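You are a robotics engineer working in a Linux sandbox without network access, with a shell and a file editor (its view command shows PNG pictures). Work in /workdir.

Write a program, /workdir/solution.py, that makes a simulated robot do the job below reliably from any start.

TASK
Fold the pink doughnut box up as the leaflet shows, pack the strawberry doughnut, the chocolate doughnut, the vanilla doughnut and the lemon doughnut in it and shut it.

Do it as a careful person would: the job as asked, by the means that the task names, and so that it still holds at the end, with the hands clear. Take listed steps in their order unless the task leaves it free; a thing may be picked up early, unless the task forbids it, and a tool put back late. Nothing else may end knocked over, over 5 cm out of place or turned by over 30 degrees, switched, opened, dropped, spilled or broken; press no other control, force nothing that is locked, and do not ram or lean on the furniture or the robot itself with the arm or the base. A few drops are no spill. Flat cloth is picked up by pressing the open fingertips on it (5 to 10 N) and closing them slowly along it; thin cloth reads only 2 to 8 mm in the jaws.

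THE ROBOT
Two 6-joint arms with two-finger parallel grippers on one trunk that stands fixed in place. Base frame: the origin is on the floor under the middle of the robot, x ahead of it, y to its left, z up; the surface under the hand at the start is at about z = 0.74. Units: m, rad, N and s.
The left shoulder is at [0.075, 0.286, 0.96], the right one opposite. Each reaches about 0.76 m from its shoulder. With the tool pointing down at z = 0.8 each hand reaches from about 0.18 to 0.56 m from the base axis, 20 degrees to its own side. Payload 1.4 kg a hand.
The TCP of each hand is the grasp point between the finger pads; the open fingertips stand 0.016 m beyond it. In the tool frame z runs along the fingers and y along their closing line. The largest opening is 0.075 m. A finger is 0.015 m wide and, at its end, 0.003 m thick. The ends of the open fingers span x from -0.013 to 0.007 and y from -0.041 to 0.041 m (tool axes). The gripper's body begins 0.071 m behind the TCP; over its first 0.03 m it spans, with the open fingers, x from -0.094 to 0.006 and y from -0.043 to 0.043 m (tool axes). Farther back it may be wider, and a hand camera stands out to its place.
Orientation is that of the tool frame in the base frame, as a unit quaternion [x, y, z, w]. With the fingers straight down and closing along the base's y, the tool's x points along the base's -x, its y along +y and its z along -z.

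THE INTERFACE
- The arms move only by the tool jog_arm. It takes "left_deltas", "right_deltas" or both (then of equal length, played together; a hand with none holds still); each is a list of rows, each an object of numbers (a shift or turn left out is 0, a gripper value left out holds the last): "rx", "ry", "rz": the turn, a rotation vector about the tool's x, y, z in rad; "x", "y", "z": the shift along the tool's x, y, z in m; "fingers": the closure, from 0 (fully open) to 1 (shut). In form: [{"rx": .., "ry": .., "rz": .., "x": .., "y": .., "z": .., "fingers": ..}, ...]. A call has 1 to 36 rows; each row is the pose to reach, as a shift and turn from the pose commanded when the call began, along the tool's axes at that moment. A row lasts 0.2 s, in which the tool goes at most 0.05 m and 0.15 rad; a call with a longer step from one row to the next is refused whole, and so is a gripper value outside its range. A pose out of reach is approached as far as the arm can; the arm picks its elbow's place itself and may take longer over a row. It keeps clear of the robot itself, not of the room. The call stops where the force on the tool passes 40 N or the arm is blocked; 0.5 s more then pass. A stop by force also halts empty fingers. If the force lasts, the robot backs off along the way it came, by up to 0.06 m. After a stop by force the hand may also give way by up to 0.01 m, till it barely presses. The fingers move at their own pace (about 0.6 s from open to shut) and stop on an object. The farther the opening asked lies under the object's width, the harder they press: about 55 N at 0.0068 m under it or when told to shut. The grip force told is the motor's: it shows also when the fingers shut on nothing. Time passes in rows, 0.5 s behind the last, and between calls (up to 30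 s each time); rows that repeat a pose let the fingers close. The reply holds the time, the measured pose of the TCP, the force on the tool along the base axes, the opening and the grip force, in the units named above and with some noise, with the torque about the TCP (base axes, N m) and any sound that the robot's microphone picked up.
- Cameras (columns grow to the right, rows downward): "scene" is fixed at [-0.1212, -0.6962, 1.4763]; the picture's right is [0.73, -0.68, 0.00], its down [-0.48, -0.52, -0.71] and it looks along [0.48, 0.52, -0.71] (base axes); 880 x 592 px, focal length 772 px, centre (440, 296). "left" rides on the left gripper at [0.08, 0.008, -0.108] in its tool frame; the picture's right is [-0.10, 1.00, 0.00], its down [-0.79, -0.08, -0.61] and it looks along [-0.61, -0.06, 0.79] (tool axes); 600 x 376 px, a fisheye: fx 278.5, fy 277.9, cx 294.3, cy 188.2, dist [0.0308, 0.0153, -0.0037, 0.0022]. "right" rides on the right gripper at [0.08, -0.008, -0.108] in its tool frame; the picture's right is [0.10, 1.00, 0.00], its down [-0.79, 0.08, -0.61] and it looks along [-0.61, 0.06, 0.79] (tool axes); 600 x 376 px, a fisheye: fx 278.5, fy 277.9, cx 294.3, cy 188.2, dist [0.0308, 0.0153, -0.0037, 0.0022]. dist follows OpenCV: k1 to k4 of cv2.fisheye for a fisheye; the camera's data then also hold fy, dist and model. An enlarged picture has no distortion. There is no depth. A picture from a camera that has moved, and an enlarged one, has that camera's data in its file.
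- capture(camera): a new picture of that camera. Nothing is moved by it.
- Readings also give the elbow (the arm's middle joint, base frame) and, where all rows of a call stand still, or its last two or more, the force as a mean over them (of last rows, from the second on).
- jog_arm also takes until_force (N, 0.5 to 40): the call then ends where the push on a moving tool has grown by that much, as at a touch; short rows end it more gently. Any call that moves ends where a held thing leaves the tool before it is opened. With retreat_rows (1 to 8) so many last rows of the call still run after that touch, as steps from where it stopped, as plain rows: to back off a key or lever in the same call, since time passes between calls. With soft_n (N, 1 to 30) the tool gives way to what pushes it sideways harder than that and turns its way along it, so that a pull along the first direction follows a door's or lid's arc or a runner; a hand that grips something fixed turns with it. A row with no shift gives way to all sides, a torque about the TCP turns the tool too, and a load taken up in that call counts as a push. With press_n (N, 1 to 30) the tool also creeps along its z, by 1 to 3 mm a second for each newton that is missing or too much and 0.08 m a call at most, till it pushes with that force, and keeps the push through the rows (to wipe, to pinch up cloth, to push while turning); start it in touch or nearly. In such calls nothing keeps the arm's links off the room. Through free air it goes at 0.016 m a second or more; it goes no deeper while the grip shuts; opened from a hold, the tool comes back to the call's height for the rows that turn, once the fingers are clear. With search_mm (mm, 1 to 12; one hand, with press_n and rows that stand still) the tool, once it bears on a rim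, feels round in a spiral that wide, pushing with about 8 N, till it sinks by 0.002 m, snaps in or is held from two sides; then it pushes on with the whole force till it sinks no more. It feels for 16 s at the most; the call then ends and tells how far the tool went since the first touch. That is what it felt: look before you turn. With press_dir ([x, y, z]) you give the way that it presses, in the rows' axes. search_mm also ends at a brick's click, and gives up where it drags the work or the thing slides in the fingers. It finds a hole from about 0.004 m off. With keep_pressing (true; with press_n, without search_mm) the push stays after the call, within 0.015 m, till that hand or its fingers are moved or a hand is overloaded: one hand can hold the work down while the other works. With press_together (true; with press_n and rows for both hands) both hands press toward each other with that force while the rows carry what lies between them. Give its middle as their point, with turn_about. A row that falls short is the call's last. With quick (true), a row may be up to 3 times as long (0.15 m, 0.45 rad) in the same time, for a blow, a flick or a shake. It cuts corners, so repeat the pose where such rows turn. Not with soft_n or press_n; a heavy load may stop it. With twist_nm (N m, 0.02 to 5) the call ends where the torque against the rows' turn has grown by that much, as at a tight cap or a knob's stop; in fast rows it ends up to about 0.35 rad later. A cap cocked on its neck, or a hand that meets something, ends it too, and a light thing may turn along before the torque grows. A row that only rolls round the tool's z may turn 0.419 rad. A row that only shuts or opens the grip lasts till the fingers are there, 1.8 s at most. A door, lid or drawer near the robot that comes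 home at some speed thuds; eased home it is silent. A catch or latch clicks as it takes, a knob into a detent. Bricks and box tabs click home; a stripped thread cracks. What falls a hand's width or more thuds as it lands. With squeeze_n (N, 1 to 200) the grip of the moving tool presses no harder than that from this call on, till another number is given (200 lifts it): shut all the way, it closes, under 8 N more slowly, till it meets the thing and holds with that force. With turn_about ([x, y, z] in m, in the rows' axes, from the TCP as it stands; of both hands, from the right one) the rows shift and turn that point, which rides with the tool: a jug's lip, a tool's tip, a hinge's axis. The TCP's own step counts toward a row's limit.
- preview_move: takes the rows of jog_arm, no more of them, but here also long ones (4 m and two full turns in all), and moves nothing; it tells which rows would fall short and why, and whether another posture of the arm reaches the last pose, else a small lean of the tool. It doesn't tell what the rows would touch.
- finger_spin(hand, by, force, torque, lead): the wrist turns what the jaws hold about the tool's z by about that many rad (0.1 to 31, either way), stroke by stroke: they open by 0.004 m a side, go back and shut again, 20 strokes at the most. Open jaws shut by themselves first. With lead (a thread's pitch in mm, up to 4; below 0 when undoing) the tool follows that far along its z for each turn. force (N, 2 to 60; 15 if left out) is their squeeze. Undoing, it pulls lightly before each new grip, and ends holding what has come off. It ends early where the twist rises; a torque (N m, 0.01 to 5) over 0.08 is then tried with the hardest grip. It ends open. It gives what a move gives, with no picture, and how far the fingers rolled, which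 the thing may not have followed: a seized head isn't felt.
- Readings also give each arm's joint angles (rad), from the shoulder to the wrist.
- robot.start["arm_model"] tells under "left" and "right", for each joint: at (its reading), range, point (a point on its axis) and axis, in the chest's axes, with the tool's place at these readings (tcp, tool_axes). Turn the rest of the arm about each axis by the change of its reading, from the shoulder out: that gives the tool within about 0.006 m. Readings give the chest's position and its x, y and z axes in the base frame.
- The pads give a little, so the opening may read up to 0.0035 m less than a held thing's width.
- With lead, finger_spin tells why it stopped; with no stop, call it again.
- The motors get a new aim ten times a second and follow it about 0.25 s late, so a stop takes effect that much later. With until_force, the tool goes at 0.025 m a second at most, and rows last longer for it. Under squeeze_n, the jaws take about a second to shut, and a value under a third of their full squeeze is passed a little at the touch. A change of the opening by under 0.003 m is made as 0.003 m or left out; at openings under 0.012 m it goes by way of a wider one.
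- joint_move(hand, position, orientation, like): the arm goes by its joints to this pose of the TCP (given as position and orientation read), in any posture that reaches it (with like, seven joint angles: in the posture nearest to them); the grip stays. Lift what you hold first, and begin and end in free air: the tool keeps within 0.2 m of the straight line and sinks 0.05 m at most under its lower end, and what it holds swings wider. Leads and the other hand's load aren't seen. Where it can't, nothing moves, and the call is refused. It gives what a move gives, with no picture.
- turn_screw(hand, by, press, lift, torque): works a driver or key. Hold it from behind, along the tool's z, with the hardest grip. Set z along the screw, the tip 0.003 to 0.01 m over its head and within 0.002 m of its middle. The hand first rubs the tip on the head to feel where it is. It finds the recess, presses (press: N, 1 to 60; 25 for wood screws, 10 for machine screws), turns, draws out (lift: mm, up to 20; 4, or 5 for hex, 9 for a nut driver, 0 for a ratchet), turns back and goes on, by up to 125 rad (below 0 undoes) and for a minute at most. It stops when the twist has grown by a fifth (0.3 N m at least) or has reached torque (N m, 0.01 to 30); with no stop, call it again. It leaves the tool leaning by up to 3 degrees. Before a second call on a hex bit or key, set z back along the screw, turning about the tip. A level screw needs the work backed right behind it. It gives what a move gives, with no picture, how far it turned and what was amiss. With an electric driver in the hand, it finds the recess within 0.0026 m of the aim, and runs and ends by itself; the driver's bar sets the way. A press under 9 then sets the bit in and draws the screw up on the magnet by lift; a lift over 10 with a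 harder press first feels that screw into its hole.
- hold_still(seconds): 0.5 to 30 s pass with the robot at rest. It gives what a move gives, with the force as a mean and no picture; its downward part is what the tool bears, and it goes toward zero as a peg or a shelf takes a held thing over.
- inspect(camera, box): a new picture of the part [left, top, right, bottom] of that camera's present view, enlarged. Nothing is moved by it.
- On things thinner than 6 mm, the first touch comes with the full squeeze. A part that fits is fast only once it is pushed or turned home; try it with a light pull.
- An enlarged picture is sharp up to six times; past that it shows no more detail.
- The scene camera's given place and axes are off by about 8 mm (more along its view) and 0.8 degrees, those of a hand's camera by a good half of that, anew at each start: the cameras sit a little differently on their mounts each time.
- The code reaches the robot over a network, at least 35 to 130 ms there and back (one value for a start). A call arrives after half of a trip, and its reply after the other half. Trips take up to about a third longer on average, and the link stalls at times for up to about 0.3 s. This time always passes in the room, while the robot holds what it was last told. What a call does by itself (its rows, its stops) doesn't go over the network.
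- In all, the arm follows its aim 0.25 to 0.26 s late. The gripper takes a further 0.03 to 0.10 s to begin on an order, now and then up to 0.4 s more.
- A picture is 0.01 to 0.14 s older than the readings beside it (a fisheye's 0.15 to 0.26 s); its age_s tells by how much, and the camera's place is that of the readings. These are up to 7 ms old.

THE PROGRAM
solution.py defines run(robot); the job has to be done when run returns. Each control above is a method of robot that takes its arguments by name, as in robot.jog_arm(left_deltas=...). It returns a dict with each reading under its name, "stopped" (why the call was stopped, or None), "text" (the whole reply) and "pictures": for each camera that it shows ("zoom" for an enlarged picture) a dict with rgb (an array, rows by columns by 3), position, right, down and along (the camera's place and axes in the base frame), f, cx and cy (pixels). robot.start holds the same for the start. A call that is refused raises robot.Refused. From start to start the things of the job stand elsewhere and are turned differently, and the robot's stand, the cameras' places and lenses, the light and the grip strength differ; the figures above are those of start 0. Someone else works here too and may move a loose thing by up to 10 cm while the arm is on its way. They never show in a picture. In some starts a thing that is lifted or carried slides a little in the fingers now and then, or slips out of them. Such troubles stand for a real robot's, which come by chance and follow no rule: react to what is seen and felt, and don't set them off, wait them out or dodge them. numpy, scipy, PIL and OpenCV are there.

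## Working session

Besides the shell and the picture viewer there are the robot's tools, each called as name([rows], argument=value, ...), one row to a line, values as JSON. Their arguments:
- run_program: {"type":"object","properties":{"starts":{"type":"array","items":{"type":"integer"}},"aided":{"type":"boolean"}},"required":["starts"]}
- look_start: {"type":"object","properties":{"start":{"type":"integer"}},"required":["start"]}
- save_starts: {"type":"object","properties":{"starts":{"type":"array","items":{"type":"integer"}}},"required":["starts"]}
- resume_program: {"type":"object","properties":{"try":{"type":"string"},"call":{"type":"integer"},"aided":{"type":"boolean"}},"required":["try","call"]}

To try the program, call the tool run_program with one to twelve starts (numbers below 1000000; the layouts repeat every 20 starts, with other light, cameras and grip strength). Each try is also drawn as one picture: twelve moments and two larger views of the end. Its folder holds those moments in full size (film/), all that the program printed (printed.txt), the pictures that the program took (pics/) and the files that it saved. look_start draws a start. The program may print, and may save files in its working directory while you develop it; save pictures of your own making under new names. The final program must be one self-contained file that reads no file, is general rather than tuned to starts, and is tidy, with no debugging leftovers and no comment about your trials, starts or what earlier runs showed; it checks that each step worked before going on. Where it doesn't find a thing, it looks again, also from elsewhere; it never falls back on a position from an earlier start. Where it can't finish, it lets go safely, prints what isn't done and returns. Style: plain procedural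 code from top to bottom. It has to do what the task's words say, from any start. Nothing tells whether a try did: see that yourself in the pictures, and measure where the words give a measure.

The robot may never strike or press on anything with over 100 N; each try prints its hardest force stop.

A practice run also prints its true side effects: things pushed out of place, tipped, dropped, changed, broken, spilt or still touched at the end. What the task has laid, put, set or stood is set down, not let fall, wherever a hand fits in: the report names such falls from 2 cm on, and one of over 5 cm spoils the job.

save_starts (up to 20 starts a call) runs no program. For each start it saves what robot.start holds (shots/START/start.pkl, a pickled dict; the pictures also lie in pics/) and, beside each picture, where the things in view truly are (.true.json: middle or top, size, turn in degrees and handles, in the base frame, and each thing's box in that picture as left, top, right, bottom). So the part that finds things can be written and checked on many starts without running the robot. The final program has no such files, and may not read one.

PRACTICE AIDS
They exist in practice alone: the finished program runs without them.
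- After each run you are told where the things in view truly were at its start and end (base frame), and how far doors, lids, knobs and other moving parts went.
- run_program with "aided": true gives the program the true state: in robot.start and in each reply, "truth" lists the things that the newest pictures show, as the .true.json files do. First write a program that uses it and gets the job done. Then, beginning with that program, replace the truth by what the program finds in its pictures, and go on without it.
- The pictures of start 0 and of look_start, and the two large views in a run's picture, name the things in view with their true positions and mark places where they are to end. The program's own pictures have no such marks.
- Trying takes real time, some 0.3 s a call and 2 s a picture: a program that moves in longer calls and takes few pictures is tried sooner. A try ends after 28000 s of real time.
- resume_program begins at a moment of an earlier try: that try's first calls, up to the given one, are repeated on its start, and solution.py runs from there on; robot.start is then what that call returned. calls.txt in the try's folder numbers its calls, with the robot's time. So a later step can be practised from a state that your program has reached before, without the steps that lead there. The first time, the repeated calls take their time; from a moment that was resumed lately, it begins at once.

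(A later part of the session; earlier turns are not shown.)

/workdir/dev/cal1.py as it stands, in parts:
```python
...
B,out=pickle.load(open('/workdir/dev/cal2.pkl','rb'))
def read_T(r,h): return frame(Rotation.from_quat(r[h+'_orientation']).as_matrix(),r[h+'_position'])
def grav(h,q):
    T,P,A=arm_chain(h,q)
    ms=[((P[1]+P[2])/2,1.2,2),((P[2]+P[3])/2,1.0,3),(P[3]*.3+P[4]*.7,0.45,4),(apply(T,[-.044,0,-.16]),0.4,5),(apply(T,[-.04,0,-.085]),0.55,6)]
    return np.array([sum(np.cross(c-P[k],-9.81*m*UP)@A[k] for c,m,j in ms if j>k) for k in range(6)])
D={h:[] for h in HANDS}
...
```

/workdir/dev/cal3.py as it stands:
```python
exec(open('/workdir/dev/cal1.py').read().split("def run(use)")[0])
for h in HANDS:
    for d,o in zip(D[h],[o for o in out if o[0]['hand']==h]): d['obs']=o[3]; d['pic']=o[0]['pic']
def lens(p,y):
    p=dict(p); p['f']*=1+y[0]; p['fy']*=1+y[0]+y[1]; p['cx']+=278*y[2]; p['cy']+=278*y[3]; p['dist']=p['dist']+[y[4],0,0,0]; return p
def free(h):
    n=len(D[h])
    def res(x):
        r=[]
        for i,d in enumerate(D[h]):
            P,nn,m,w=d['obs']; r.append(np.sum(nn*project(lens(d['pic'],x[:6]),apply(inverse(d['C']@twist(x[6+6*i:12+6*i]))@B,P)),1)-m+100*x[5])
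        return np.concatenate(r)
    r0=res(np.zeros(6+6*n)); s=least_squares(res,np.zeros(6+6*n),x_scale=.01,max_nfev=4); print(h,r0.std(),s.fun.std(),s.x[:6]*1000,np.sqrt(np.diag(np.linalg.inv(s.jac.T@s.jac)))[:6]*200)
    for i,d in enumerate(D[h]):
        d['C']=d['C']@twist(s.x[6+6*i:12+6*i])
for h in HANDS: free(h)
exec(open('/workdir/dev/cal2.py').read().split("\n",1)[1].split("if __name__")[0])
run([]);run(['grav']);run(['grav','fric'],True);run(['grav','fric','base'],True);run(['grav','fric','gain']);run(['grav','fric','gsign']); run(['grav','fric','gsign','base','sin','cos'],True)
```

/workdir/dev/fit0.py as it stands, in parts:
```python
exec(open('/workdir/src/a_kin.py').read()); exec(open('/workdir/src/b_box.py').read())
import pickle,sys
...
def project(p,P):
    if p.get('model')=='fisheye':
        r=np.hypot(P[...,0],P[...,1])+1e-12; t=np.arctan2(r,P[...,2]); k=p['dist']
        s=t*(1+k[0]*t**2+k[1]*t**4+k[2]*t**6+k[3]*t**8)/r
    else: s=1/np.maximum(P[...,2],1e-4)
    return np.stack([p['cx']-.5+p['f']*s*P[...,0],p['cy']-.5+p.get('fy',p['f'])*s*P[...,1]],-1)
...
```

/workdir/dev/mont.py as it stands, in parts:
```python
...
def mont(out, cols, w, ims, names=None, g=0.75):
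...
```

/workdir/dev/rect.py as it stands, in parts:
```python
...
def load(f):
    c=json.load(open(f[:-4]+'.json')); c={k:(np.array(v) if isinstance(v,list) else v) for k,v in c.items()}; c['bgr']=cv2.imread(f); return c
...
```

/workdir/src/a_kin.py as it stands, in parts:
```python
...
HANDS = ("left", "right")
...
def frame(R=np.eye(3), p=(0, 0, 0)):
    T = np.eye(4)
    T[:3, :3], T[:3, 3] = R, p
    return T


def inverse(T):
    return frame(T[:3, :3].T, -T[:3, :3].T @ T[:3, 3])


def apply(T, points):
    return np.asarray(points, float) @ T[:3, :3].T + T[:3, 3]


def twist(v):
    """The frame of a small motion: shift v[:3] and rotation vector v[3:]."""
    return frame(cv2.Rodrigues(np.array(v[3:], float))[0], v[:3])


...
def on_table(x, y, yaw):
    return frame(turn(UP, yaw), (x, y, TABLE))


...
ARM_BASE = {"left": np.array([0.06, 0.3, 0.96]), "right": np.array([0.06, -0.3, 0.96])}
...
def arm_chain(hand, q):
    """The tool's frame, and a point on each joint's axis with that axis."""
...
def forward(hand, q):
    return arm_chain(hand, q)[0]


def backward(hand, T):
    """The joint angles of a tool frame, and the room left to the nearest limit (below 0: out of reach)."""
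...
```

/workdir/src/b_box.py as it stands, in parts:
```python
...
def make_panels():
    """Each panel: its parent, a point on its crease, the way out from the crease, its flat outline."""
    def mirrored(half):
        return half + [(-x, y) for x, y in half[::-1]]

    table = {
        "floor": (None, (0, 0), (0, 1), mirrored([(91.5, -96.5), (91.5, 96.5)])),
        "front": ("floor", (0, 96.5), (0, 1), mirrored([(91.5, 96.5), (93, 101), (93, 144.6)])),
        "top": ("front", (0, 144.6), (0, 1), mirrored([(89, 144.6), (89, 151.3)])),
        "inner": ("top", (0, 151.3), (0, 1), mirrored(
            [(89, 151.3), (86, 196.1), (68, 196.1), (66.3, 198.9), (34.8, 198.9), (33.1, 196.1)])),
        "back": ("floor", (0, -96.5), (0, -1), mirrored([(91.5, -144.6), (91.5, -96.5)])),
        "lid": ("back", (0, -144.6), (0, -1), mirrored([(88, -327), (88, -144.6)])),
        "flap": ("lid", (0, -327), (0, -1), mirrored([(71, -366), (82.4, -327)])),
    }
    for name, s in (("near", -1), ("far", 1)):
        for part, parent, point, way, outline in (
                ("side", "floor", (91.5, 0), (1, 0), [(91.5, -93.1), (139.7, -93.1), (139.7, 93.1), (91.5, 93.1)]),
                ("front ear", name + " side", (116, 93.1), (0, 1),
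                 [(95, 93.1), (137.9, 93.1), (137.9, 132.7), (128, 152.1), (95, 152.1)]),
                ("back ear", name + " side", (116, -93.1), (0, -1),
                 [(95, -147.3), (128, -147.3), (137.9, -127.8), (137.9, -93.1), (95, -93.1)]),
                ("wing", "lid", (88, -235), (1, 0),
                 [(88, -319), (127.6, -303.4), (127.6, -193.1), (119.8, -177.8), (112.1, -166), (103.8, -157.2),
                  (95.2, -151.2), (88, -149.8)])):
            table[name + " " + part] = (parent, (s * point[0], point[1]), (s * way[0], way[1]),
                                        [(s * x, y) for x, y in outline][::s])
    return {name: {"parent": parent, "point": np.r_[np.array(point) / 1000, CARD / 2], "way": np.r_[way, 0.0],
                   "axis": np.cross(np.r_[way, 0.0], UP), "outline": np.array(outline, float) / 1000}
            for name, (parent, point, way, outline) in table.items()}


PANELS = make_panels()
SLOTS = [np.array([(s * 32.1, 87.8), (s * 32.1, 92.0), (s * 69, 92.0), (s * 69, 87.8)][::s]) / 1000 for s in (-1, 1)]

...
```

```bash
cd /workdir; cat > dev/cal5.py <<'E'
exec(open('/workdir/dev/cal3.py').read().split("def free(h)")[0])
TERMS={'off':.05,'mount':np.r_[[.004]*3,[.01]*3],'grav':.02,'gsign':.01,'fric':.01,'base':np.r_[[.003]*3,[.01]*3],'gain':.03,'sin':.02,'cos':.02,'sin2':.01,'cos2':.01,'sin3':.01,'cos3':.01,'lens':[.01,.003,.01,.01,.003,.003],'l5':np.r_[[.002]*3,[.01]*3]}
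def run(use,show=False):
    use=['off','mount']+use; n=6*len(use); sig=np.concatenate([TERMS[u]*np.ones(6) for u in use])
    def res(x,full=False):
        Bd=on_table(*x[:3]); Bd[2,3]=x[5]; W=B@Bd; r=[]; e=[]
        for i,h in enumerate(HANDS):
            yy=x[6+n*i:6+n*i+n]; y=dict(zip(use,yy.reshape(-1,6))); z=np.zeros(6)
            for d in D[h]:
                q=d['q']; g=d['g']
                dq=y['off']+y.get('grav',z)*g+y.get('gsign',z)*np.tanh(g/.05)+y.get('fric',z)*np.tanh((d['cmd']-q)/.005)+y.get('gain',z)*(q-[0,.7,1.4,.7,0,0])+y.get('sin',z)*np.sin(q)+y.get('cos',z)*np.cos(q)+y.get('sin2',z)*np.sin(2*q)+y.get('cos2',z)*np.cos(2*q)+y.get('sin3',z)*np.sin(3*q)+y.get('cos3',z)*np.cos(3*q)
                Tt=forward(h,q+dq); Tt=frame(p=ARM_BASE[h])@twist(y.get('base',z))@frame(p=-ARM_BASE[h])@Tt
                C=Tt@d['M']@twist(y['mount']); P,nn,m,w=d['obs']
                rr=np.sum(nn*project(lens(d['pic'],y.get('lens',z)),apply(inverse(C)@W,P*[1+x[3],1+x[4],1])),1)-m+100*y.get('lens',z)[5]
                r.append(rr*.5); e.append(np.sqrt(np.mean(rr**2)))
            r.append(yy/sig)
        r.append(x[:6]/[.0005,.0005,.005,.002,.002,.001])
        return np.array(e) if full else np.concatenate(r)
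    s=least_squares(res,np.zeros(6+2*n),x_scale=.01,max_nfev=5); e=res(s.x,True)
    print(use[2:],'cost %.0f'%s.cost,'rms px %.2f'%np.sqrt(np.mean(e**2)))
    if show:
        print(s.x[:6]*1000)
        for u,a,b in zip(use,s.x[6:6+n].reshape(-1,6),s.x[6+n:].reshape(-1,6)): print(u,(a*1000).round(1),(b*1000).round(1))
        print(e.round(1))
    return s.x,e
if __name__=='__main__':
  run([]);run(['grav']);run(['grav','fric']);run(['grav','fric','base']);run(['grav','fric','base','lens'],True);run(['grav','fric','lens','gain']);run(['grav','fric','lens','sin','cos']);run(['grav','fric','lens','sin2','cos2']);run(['grav','fric','lens','sin3','cos3']);run(['grav','fric','lens','gsign'])
E
python3 dev/cal5.py
```

```text
left mount spread [0.29 0.29 0.23 1.6  1.11 0.85]
right mount spread [0.87 0.71 0.32 0.84 0.85 0.81]
[] cost 936 rms px 0.90
['grav'] cost 838 rms px 0.85
['grav', 'fric'] cost 363 rms px 0.54
['grav', 'fric', 'base'] cost 259 rms px 0.47
['grav', 'fric', 'base', 'lens'] cost 246 rms px 0.46
[ 0.25 -0.09 -4.39 -1.64  8.23 -0.26]
off [ 13.9  12.9   7.4 -34.2 -51.9 -57.6] [  6.7 -13.7  10.1 -15.  -32.8   1.6]
mount [-2.3 -2.  -6.1  1.9 -9.8 -2.4] [ 1.7 -1.6 -4.1  1.7 -0.2 -1.7]
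grav [ 0.   0.7 -0.7  7.7 20.1  2.1] [-0.   1.7 -0.3 14.9 11.9  1.8]
fric [-3.3 -1.5 -0.4  0.1 -0.8 -0.9] [-2.6 -1.2 -0.3  0.1 -2.5 -1.3]
base [ -7.1   1.4   2.4  -4.6 -15.7   0.6] [-1.4  2.4 -0.  -1.4 -9.8  0.3]
lens [-1.9 -2.1 -4.8  4.4 -0.3  1.2] [-3.1 -0.2 -3.1  1.9  0.5 -0.2]
[0.9 0.2 0.3 0.3 0.3 0.2 0.4 0.6 0.5 0.5 0.4 0.3 0.4 0.3 0.5 0.3 0.7 0.3 0.6 0.2 0.4 0.2 0.3 0.4 0.3 0.6 0.7 0.8 0.4 0.3 0.4 0.4 0.6 0.5 0.4 0.2 0.5 0.7 0.2 0.8 0.3 0.5 0.4 0.3]
['grav', 'fric', 'lens', 'gain'] cost 319 rms px 0.51
['grav', 'fric', 'lens', 'sin', 'cos'] cost 274 rms px 0.46
['grav', 'fric', 'lens', 'sin2', 'cos2'] cost 264 rms px 0.45
['grav', 'fric', 'lens', 'sin3', 'cos3'] cost 262 rms px 0.45
['grav', 'fric', 'lens', 'gsign'] cost 270 rms px 0.46
```

```bash
cd /workdir; cat > dev/cal6.py <<'E'
exec(open('/workdir/dev/cal3.py').read().split("def free(h)")[0])
key=lambda i: (i[0].replace('near ','').replace('far ',''), tuple(np.round(np.abs(PANELS[i[0]]['outline'][i[1]]+np.roll(PANELS[i[0]]['outline'],-1,0)[i[1]])*500).astype(int).tolist()))
K=list(dict.fromkeys(map(key,IDS))); idx={tuple(p[:3]):j for j,p in enumerate(OP)}; KI=np.array([K.index(key(i)) for i in IDS])
def solve(mode):
    Hs=0;bs=0;c0=0;N=0
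    n=len(K)+2+12
    for hi,h in enumerate(HANDS):
        for d in D[h]:
            P,nn,m,w=d['obs']; j=np.array([idx[tuple(p)] for p in P])
            def res(x,v):
                Q=P*[1+x[0],1+x[1],1]+OP[j,3:]*x[14+KI[j]][:,None]; y=x[2+6*hi:8+6*hi]
                return np.sum(nn*project(lens(d['pic'],y),apply(inverse(d['C']@twist(v))@B,Q)),1)-m+100*y[5]
            r=res(np.zeros(n),np.zeros(6)); J=np.stack([(res(1e-6*e,np.zeros(6))-r)/1e-6 for e in np.eye(n)],1); Jv=np.stack([(res(np.zeros(n),1e-6*e)-r)/1e-6 for e in np.eye(6)],1)
            Pm=np.eye(len(r))-Jv@np.linalg.pinv(Jv); J=Pm@J; r=Pm@r; Hs=Hs+J.T@J; bs=bs+J.T@r; c0+=r@r; N+=len(r)
    for name,sig in (('y only',np.r_[1e-7,.02,[1e-7]*12,[1e-7]*len(K)]),('y+lens',np.r_[1e-7,.02,[.01]*12,[1e-7]*len(K)]),('y+edges',np.r_[1e-7,.02,[1e-7]*12,[3e-4]*len(K)]),('all',np.r_[1e-7,.02,[.01]*12,[3e-4]*len(K)])):
        A=Hs/.3**2+np.diag(1/sig**2); x=-np.linalg.solve(A,bs/.3**2); print(name,np.sqrt(c0/N),np.sqrt((c0+2*x@bs+x@Hs@x)/N),x[:14]*1000,'+-',np.sqrt(np.linalg.inv(A)[1,1])*1000)
    print([(k,round(v*1000,2)) for k,v in zip(K,x[14:].tolist())])
solve(0)
E
python3 dev/cal6.py
```

```text
left mount spread [0.29 0.29 0.23 1.6  1.11 0.85]
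right mount spread [0.87 0.71 0.32 0.84 0.85 0.81]
y only 0.18583450086193695 0.15197899874358148 [-0.    6.62 -0.   -0.    0.    0.   -0.    0.   -0.    0.   -0.    0.   -0.    0.  ] +- 0.20120872798601777
y+lens 0.18583450086193695 0.14873499070953716 [-0.    7.3  -0.25 -0.8  -0.26  0.43 -1.53  0.73 -0.02 -0.22 -1.    1.39 -1.77  0.67] +- 0.23500712925595807
y+edges 0.18583450086193695 0.13702278875233853 [-0.    7.49  0.   -0.   -0.    0.    0.    0.    0.   -0.    0.    0.   -0.   -0.  ] +- 0.8371185278610155
all 0.18583450086193695 0.13544917368079767 [-0.    7.4   1.12 -0.76 -0.2   1.6  -0.42  0.71  1.81 -0.16  0.35  2.31 -0.89  0.53] +- 0.8543013614562668
[(('front', (0, 145)), -0.13), (('top', (89, 148)), -0.07), (('inner', (88, 174)), 0.08), (('inner', (77, 196)), 0.09), (('inner', (67, 198)), 0.14), (('inner', (51, 199)), 0.22), (('inner', (34, 198)), 0.08), (('inner', (0, 196)), 0.11), (('back', (0, 145)), -0.27), (('lid', (88, 236)), -0.03), (('lid', (0, 327)), -0.9), (('flap', (77, 347)), -0.06), (('flap', (0, 366)), -0.25), (('side', (116, 93)), -0.0), (('side', (140, 0)), 0.22), (('front ear', (112, 152)), 0.02), (('front ear', (133, 142)), -0.03), (('front ear', (138, 113)), 0.13), (('front ear', (95, 123)), -0.07), (('back ear', (138, 110)), 0.14), (('back ear', (133, 138)), 0.25), (('back ear', (112, 147)), 0.46), (('back ear', (95, 120)), -0.09), (('wing', (92, 151)), -0.37), (('wing', (100, 154)), -0.23), (('wing', (108, 162)), -0.18), (('wing', (116, 172)), -0.29), (('wing', (124, 185)), -0.33), (('wing', (128, 248)), -0.08), (('wing', (108, 311)), 0.31)]
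```

```bash
cd /workdir; python3 - <<'E'
s=open('src/b_box.py').read()
a=s.index('    table = {'); b=s.index('            table[name + " " + part]')
s=s[:a]+'''    table = {
        "floor": (None, (0, 0), (0, 1), mirrored([(91.5, -96.5), (91.5, 96.5)])),
        "front": ("floor", (0, 96.5), (0, 1), mirrored([(90.5, 96.5), (92.3, 101), (92.3, 144.6)])),
        "top": ("front", (0, 144.6), (0, 1), mirrored([(88.3, 144.6), (88.3, 151.3)])),
        "inner": ("top", (0, 151.3), (0, 1), mirrored(
            [(88.4, 151.3), (85.4, 196.2), (67.6, 196.2), (65.9, 199.1), (34.5, 199.1), (32.8, 196.2)])),
        "back": ("floor", (0, -96.5), (0, -1), mirrored([(90.8, -144.5), (90.8, -96.5)])),
        "lid": ("back", (0, -144.5), (0, -1), mirrored([(87.3, -326.6), (87.3, -144.5)])),
        "flap": ("lid", (0, -326.6), (0, -1), mirrored([(70.5, -365.8), (81.8, -326.6)])),
    }
    for name, s in (("near", -1), ("far", 1)):
        for part, parent, point, way, outline in (
                ("side", "floor", (91.5, 0), (1, 0), [(91.5, -93.1), (138.9, -93.1), (138.9, 93.1), (91.5, 93.1)]),
                ("front ear", name + " side", (116, 93.1), (0, 1),
                 [(94.4, 93.1), (137, 93.1), (137, 132.5), (127.1, 152.1), (94.4, 152.1)]),
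                ("back ear", name + " side", (116, -93.1), (0, -1),
                 [(94.4, -147.7), (127.2, -147.7), (137, -128), (137, -93.1), (94.4, -93.1)]),
                ("wing", "lid", (87.3, -235), (1, 0),
                 [(87.3, -319.3), (126.6, -303.7), (126.6, -193.5), (118.6, -178), (111.1, -166.2), (102.9, -157.4),
                  (94.4, -151.5), (87.3, -150.2)])):
'''+s[b:]
s=s.replace("[(s * 32.1, 87.8), (s * 32.1, 92.0), (s * 69, 92.0), (s * 69, 87.8)]","[(s * 31.9, 87.8), (s * 31.9, 92), (s * 68.5, 92), (s * 68.5, 87.8)]")
open('src/b_box.py','w').write(s)
s=open('dev/cal5.py').read()
s=s[:s.index("  run([]);")]+"  run([]);run(['fric']);run(['grav','fric'],True);run(['grav','fric','base'],True);run(['grav','fric','gain']);run(['grav','fric','sin','cos']);run(['grav','fric','gsign'],True)\n"
open('dev/cal5.py','w').write(s)
E
python3 dev/fit0.py >/dev/null 2>&1; python3 dev/cal5.py; python3 - <<'E'
import pickle,cv2,sys
sys.path.insert(0,'/workdir/dev'); from mont import mont
B,log=pickle.load(open('/workdir/runs/004_start2/log.pkl','rb'))
T=[l for l in log if 'tips' in l]
mont('/workdir/pics/a.png',3,500,[l['pic']['rgb'][...,::-1] for l in T],[l['hand']+str(l['r2'][l['hand']+'_grip_width']) for l in T])
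print(T[0]['pic']['rgb'].shape,T[0]['pic']['f'])
E
```

```text
left mount spread [0.29 0.29 0.23 1.6  1.11 0.85]
right mount spread [0.87 0.71 0.32 0.84 0.85 0.81]
[] cost 1032 rms px 0.90
['fric'] cost 574 rms px 0.66
['grav', 'fric'] cost 386 rms px 0.53
[  1.49  -3.03 -10.4    5.03  10.29  -0.63]
off [  7.2 -19.3  19.5 -25.2 -48.7 -55.9] [  2.  -18.9  12.1 -13.9 -33.7   2.3]
mount [-2.  -2.4 -7.7  3.5 -6.9 -0.6] [ 2.  -1.6 -6.   1.4  1.6 -0.7]
grav [-0.   1.9 -2.7  7.8 12.8 12.6] [ 0.   1.6 -0.9 13.1  0.8  9.1]
fric [-3.2 -1.5 -0.1 -0.5 -0.5 -1.3] [-3.  -1.2 -0.1  0.2 -2.6 -0.9]
[1.  0.4 0.5 0.4 0.3 0.4 0.3 0.4 0.6 0.6 0.5 0.5 0.5 0.3 0.7 0.3 0.6 0.4 0.7 0.4 0.7 0.3 0.4 0.6 0.2 0.7 0.8 0.7 0.3 0.4 0.4 0.5 0.7 0.5 0.2 0.4 0.7 0.7 0.3 0.6 0.4 0.6 0.3 0.3]
['grav', 'fric', 'base'] cost 275 rms px 0.47
[ 0.23 -0.07 -4.68  3.35  6.28 -0.29]
off [ 13.8  12.4   2.3 -33.2 -51.2 -56. ] [  6.4 -12.    8.9 -14.5 -33.    2.8]
mount [-1.8 -2.7 -6.2  4.9 -7.  -0.9] [ 2.  -1.7 -4.8  2.6  1.5 -0.8]
grav [-0.   0.9  0.4  7.7 24.3 14.1] [-0.   1.7 -0.1 14.6 13.2  5.3]
fric [-3.2 -1.4 -0.3 -0.4 -0.8 -1.3] [-2.8 -1.3 -0.3  0.  -2.5 -1. ]
base [ -6.8   1.    3.   -5.6 -15.5   0.6] [ -1.4   2.1  -0.4   0.2 -11.2   0.3]
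[0.9 0.2 0.3 0.3 0.3 0.2 0.3 0.5 0.5 0.5 0.3 0.3 0.5 0.2 0.7 0.3 0.8 0.3 0.6 0.3 0.5 0.3 0.2 0.4 0.2 0.5 0.7 0.8 0.3 0.3 0.5 0.4 0.6 0.6 0.3 0.3 0.5 0.6 0.2 0.9 0.3 0.5 0.4 0.3]
['grav', 'fric', 'gain'] cost 350 rms px 0.51
['grav', 'fric', 'sin', 'cos'] cost 306 rms px 0.47
['grav', 'fric', 'gsign'] cost 314 rms px 0.47
[ 1.19 -2.98 -9.42  4.78 10.37  0.51]
off [  6.9 -20.2  19.3 -23.2 -48.6 -54.8] [  2.4 -18.3  10.7 -11.2 -33.1   2.7]
mount [-1.9 -2.4 -7.9  3.4 -7.5 -1.2] [ 1.9 -1.4 -6.4  0.7  1.3 -0.8]
grav [-0.   1.9 -3.1  4.4  4.1  0.6] [ 0.   1.6 -1.1  6.6 -6.2  1.5]
fric [-3.2 -1.2  0.3 -0.7 -0.5 -1. ] [-3.  -1.  -0.1 -0.3 -2.  -0.8]
gsign [ 0.  -0.8  0.8  2.4  1.8  3.2] [-0.  -0.7  0.4  2.   1.3  7.3]
[0.7 0.4 0.4 0.4 0.4 0.4 0.3 0.4 0.5 0.6 0.5 0.5 0.4 0.4 0.7 0.3 0.6 0.4 0.5 0.4 0.7 0.4 0.5 0.6 0.3 0.5 0.7 0.4 0.3 0.4 0.3 0.4 0.6 0.6 0.3 0.4 0.6 0.6 0.4 0.4 0.4 0.6 0.3 0.3]
(600, 600, 3) 770.9
```

View /workdir/pics/a.png

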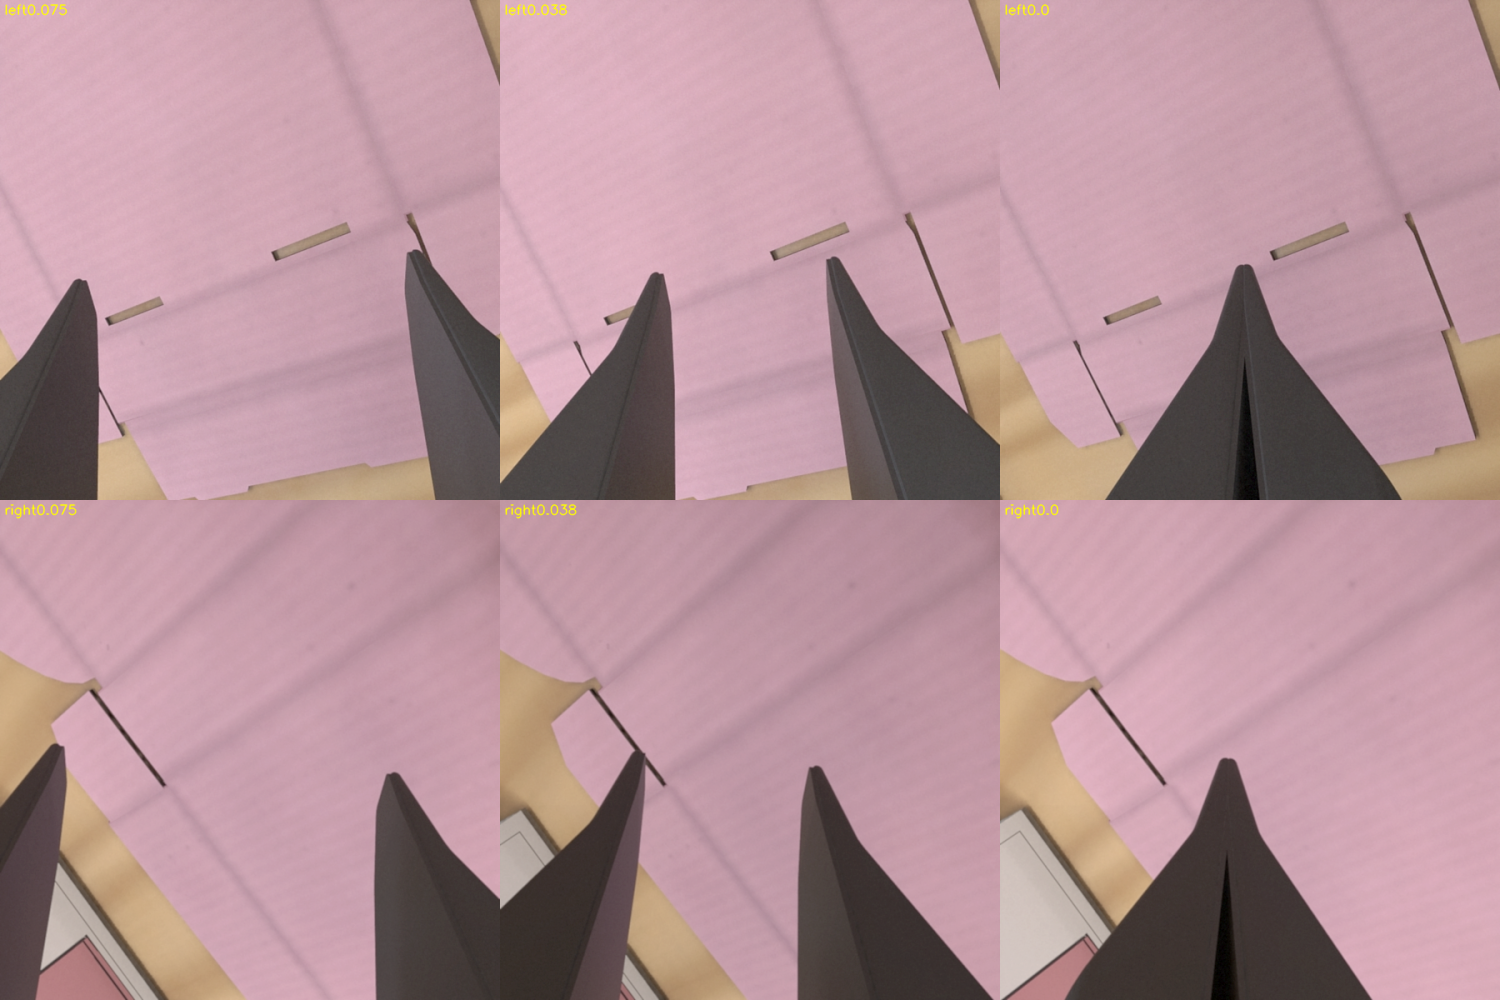

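```bash
cd /workdir
cat > dev/stiff.py <<'E'
exec(open('/workdir/dev/cal1.py').read().split("def run(use)")[0])
np.set_printoptions(precision=3)
for h in HANDS:
    X=[];Y=[];G=[]
    for l,C,H,w in out:
        if l['hand']!=h: continue
        r=l['r2']; q=backward(h,read_T(r,h))[0]; T,P,A=arm_chain(h,q)
        F=np.array(r[h+'_mean force']); M=(np.array(r[h+'_torque'])+l['r'][h+'_torque'])/2
        Y.append([A[k]@(np.cross(T[:3,3]-P[k],F)+M) for k in range(6)]); X.append(l['cmd']-q); G.append(grav(h,q))
    X,Y,G=map(np.array,(X,Y,G))
    for k in range(6):
        A=np.c_[X[:,k],np.ones(len(X)),G[:,k]]; c=np.linalg.lstsq(A,Y[:,k],rcond=None)[0]; print(h,k,c,(A@c-Y[:,k]).std().round(3),Y[:,k].std().round(3))
    for k in (1,2,3): o=np.argsort(G[:,k]); print(k,[(round(float(g),1),int(x*1000)) for g,x in zip(G[o,k],X[o,k])])
E
python3 dev/stiff.py
```

```text
left mount spread [0.29 0.29 0.23 1.6  1.11 0.85]
right mount spread [0.87 0.71 0.32 0.84 0.85 0.81]
left 0 [27.059 -0.     0.   ] 0.598 0.608
left 1 [12.84   0.359 -0.015] 0.605 0.696
left 2 [-72.398   0.959  -0.313] 0.849 1.468
left 3 [65.286 -0.15   0.468] 0.99 1.221
left 4 [-2.946 -0.046  0.054] 0.138 0.147
left 5 [ 4.454 -0.03  -0.106] 0.165 0.171
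1 [(7.6, -25), (8.2, -25), (10.6, -26), (10.6, -18), (10.7, -21), (10.7, -33), (10.7, -30), (11.0, -28), (11.0, 19), (11.1, 27), (11.1, -27), (11.2, 31), (11.3, 30), (11.5, 30), (11.6, 24), (11.6, 24), (11.6, -17), (11.6, 22), (11.9, 34), (12.0, 38), (12.0, -24), (12.6, 31)]
2 [(4.5, 8), (4.6, 3), (4.7, -26), (4.7, -30), (4.7, -19), (4.7, 6), (4.7, 13), (4.8, 9), (4.8, -29), (4.8, -46), (4.8, -15), (4.9, -15), (4.9, -23), (4.9, 15), (5.0, 0), (5.0, -9), (5.0, 0), (5.0, -20), (5.1, -21), (5.1, -5), (5.1, 12), (5.6, -7)]
3 [(-0.0, 15), (-0.0, 11), (-0.0, -8), (0.0, 18), (0.1, 11), (0.1, 30), (0.1, 2), (0.2, 18), (0.2, 9), (0.2, 1), (0.3, 4), (0.4, -2), (0.4, -14), (0.4, 5), (0.4, -2), (0.4, -7), (0.5, -1), (0.5, -9), (0.5, -11), (0.7, -14), (0.9, -15), (0.9, -1)]
right 0 [-26.829  -0.078   0.   ] 0.421 0.444
right 1 [ 8.832 -0.304  0.045] 0.312 0.385
right 2 [-63.186   1.348  -0.263] 0.645 1.166
right 3 [12.566  0.281 -1.332] 0.645 0.82
right 4 [-4.51  -0.023 -0.381] 0.111 0.118
right 5 [-3.222 -0.041 -2.511] 0.111 0.115
1 [(3.8, -14), (6.7, -28), (6.8, -3), (6.9, -16), (6.9, -26), (7.1, -24), (8.0, 11), (8.1, -18), (8.1, 22), (8.2, 20), (8.3, -18), (8.7, -23), (8.9, 15), (9.0, 16), (9.3, 25), (9.3, 21), (9.3, 19), (9.9, 20), (10.0, 19), (10.4, 15), (10.8, 13), (10.8, 17)]
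2 [(3.4, -11), (3.6, 0), (4.1, -6), (4.1, 21), (4.1, -6), (4.2, 0), (4.2, -21), (4.2, -25), (4.2, 10), (4.3, 13), (4.3, -11), (4.3, -23), (4.3, -12), (4.4, -13), (4.4, 0), (4.4, -10), (4.4, 17), (4.6, 26), (4.6, 18), (4.7, 11), (4.7, 13), (4.7, 3)]
3 [(-0.7, 10), (-0.3, -2), (-0.3, 0), (-0.2, -1), (-0.2, 14), (-0.2, 4), (-0.2, -4), (-0.2, -13), (0.0, 10), (0.1, -17), (0.1, 12), (0.1, 10), (0.1, 11), (0.2, -15), (0.2, -15), (0.2, -9), (0.2, 6), (0.2, -13), (0.2, -15), (0.4, -16), (0.5, -18), (0.7, -13)]
```

```bash
cd /workdir; cat > dev/tips.py <<'E'
exec(open('/workdir/dev/cal1.py').read().split("def run(use)")[0])
np.set_printoptions(precision=2)
_,log=pickle.load(open('/workdir/runs/004_start2/log.pkl','rb'))
mounts={'left':[-1.9,-2.5,-7,4,-7.2,-1.],'right':[2,-1.5,-5.6,1.5,1.4,-.8]}
for h in HANDS:
    M=D[h][0]['M']@twist(np.array(mounts[h])/1000); pts={}
    for l in log:
        if 'tips' not in l or l['hand']!=h: continue
        p=l['pic']; L=p['rgb'].astype(np.float32).max(2); m=(L<110).astype(np.uint8); m=cv2.morphologyEx(m,cv2.MORPH_OPEN,np.ones((7,7)))
        n,lab,st,_=cv2.connectedComponentsWithStats(m); w=l['r2'][h+'_grip_width']
        for k in range(1,n):
            if st[k,1]+st[k,3]<600 or st[k,4]<5000: continue
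            v,u=np.nonzero(lab==k); top=v.min(); s=v<top+6; uv=np.array([u[s].mean(),top])
            d=M[:3,:3]@[(uv[0]+.5-p['cx'])/p['f'],(uv[1]+.5-p['cy'])/p['f'],1]
            print(h,w,uv,[ (1000*(M[:3,3]+d*(z-M[2,3])/d[2])).round(1) for z in (0.014,0.016,0.018)])
            if w==0:
                # half thickness profile, assuming the front edge runs at x=x0
                x0=(M[:3,3]+d*(0.016-M[2,3])/d[2])[0]; o=[]
                for r in range(top+3,600,22):
                    a,b=u[v==r].min(),u[v==r].max(); P=[]
                    for uu in (a,b):
                        d=M[:3,:3]@[(uu+.5-p['cx'])/p['f'],(r+.5-p['cy'])/p['f'],1]; P.append(M[:3,3]+d*(x0-M[0,3])/d[0])
                    o.append((round(500*(P[0][2]+P[1][2]),1),round(500*abs(P[0][1]-P[1][1]),1)))
                print([(float(a),float(b)) for a,b in o])
E
python3 dev/tips.py
```

```text
left mount spread [0.29 0.29 0.23 1.6  1.11 0.85]
right mount spread [0.87 0.71 0.32 0.84 0.85 0.81]
left 0.075 [499.9 300. ] [array([ 6.8, 39.3, 14. ]), array([ 5.6, 39.8, 16. ]), array([ 4.3, 40.3, 18. ])]
left 0.075 [ 95.34 336.  ] [array([  6.3, -38.9,  14. ]), array([  5. , -39.6,  16. ]), array([  3.7, -40.3,  18. ])]
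left 0.038 [399.9 309. ] [array([ 6.7, 20.5, 14. ]), array([ 5.4, 20.7, 16. ]), array([ 4.1, 20.9, 18. ])]
left 0.038 [187.84 328.  ] [array([  6.3, -20.5,  14. ]), array([  5.1, -20.9,  16. ]), array([  3.8, -21.3,  18. ])]
left 0.0 [292.84 318.  ] [array([ 6.6,  0. , 14. ]), array([ 5.4, -0.1, 16. ]), array([ 4.1, -0.2, 18. ])]
[(14.9, 1.8), (7.3, 3.2), (0.4, 4.4), (-6.1, 5.5), (-12.2, 6.9), (-17.8, 9.2), (-23.0, 11.4), (-27.9, 13.5), (-32.4, 15.4), (-36.7, 17.2), (-40.8, 18.8), (-44.6, 20.4), (-48.2, 21.8)]
right 0.075 [ 66.87 293.  ] [array([  6. , -38.2,  14. ]), array([  4.8, -38.7,  16. ]), array([  3.5, -39.2,  18. ])]
right 0.075 [471.66 328.  ] [array([ 5.8, 39.5, 14. ]), array([ 4.5, 40.2, 16. ]), array([ 3.3, 41. , 18. ])]
right 0.038 [165.13 299.  ] [array([  6.5, -19.8,  14. ]), array([  5.3, -20. ,  16. ]), array([  4. , -20.2,  18. ])]
right 0.038 [378.33 320.  ] [array([ 5.8, 21.2, 14. ]), array([ 4.6, 21.6, 16. ]), array([ 3.3, 22. , 18. ])]
right 0.0 [272.52 310.  ] [array([ 6.1,  0.6, 14. ]), array([ 4.8,  0.7, 16. ]), array([ 3.6,  0.8, 18. ])]
[(14.9, 1.6), (7.3, 3.2), (0.3, 4.4), (-8.4, 22.5), (-14.0, 21.1), (-19.1, 20.4), (-24.0, 19.7), (-28.6, 19.2), (-32.9, 18.6), (-36.9, 18.0), (-40.9, 18.8), (-44.7, 20.4), (-48.3, 21.8), (-51.7, 22.7)]
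```

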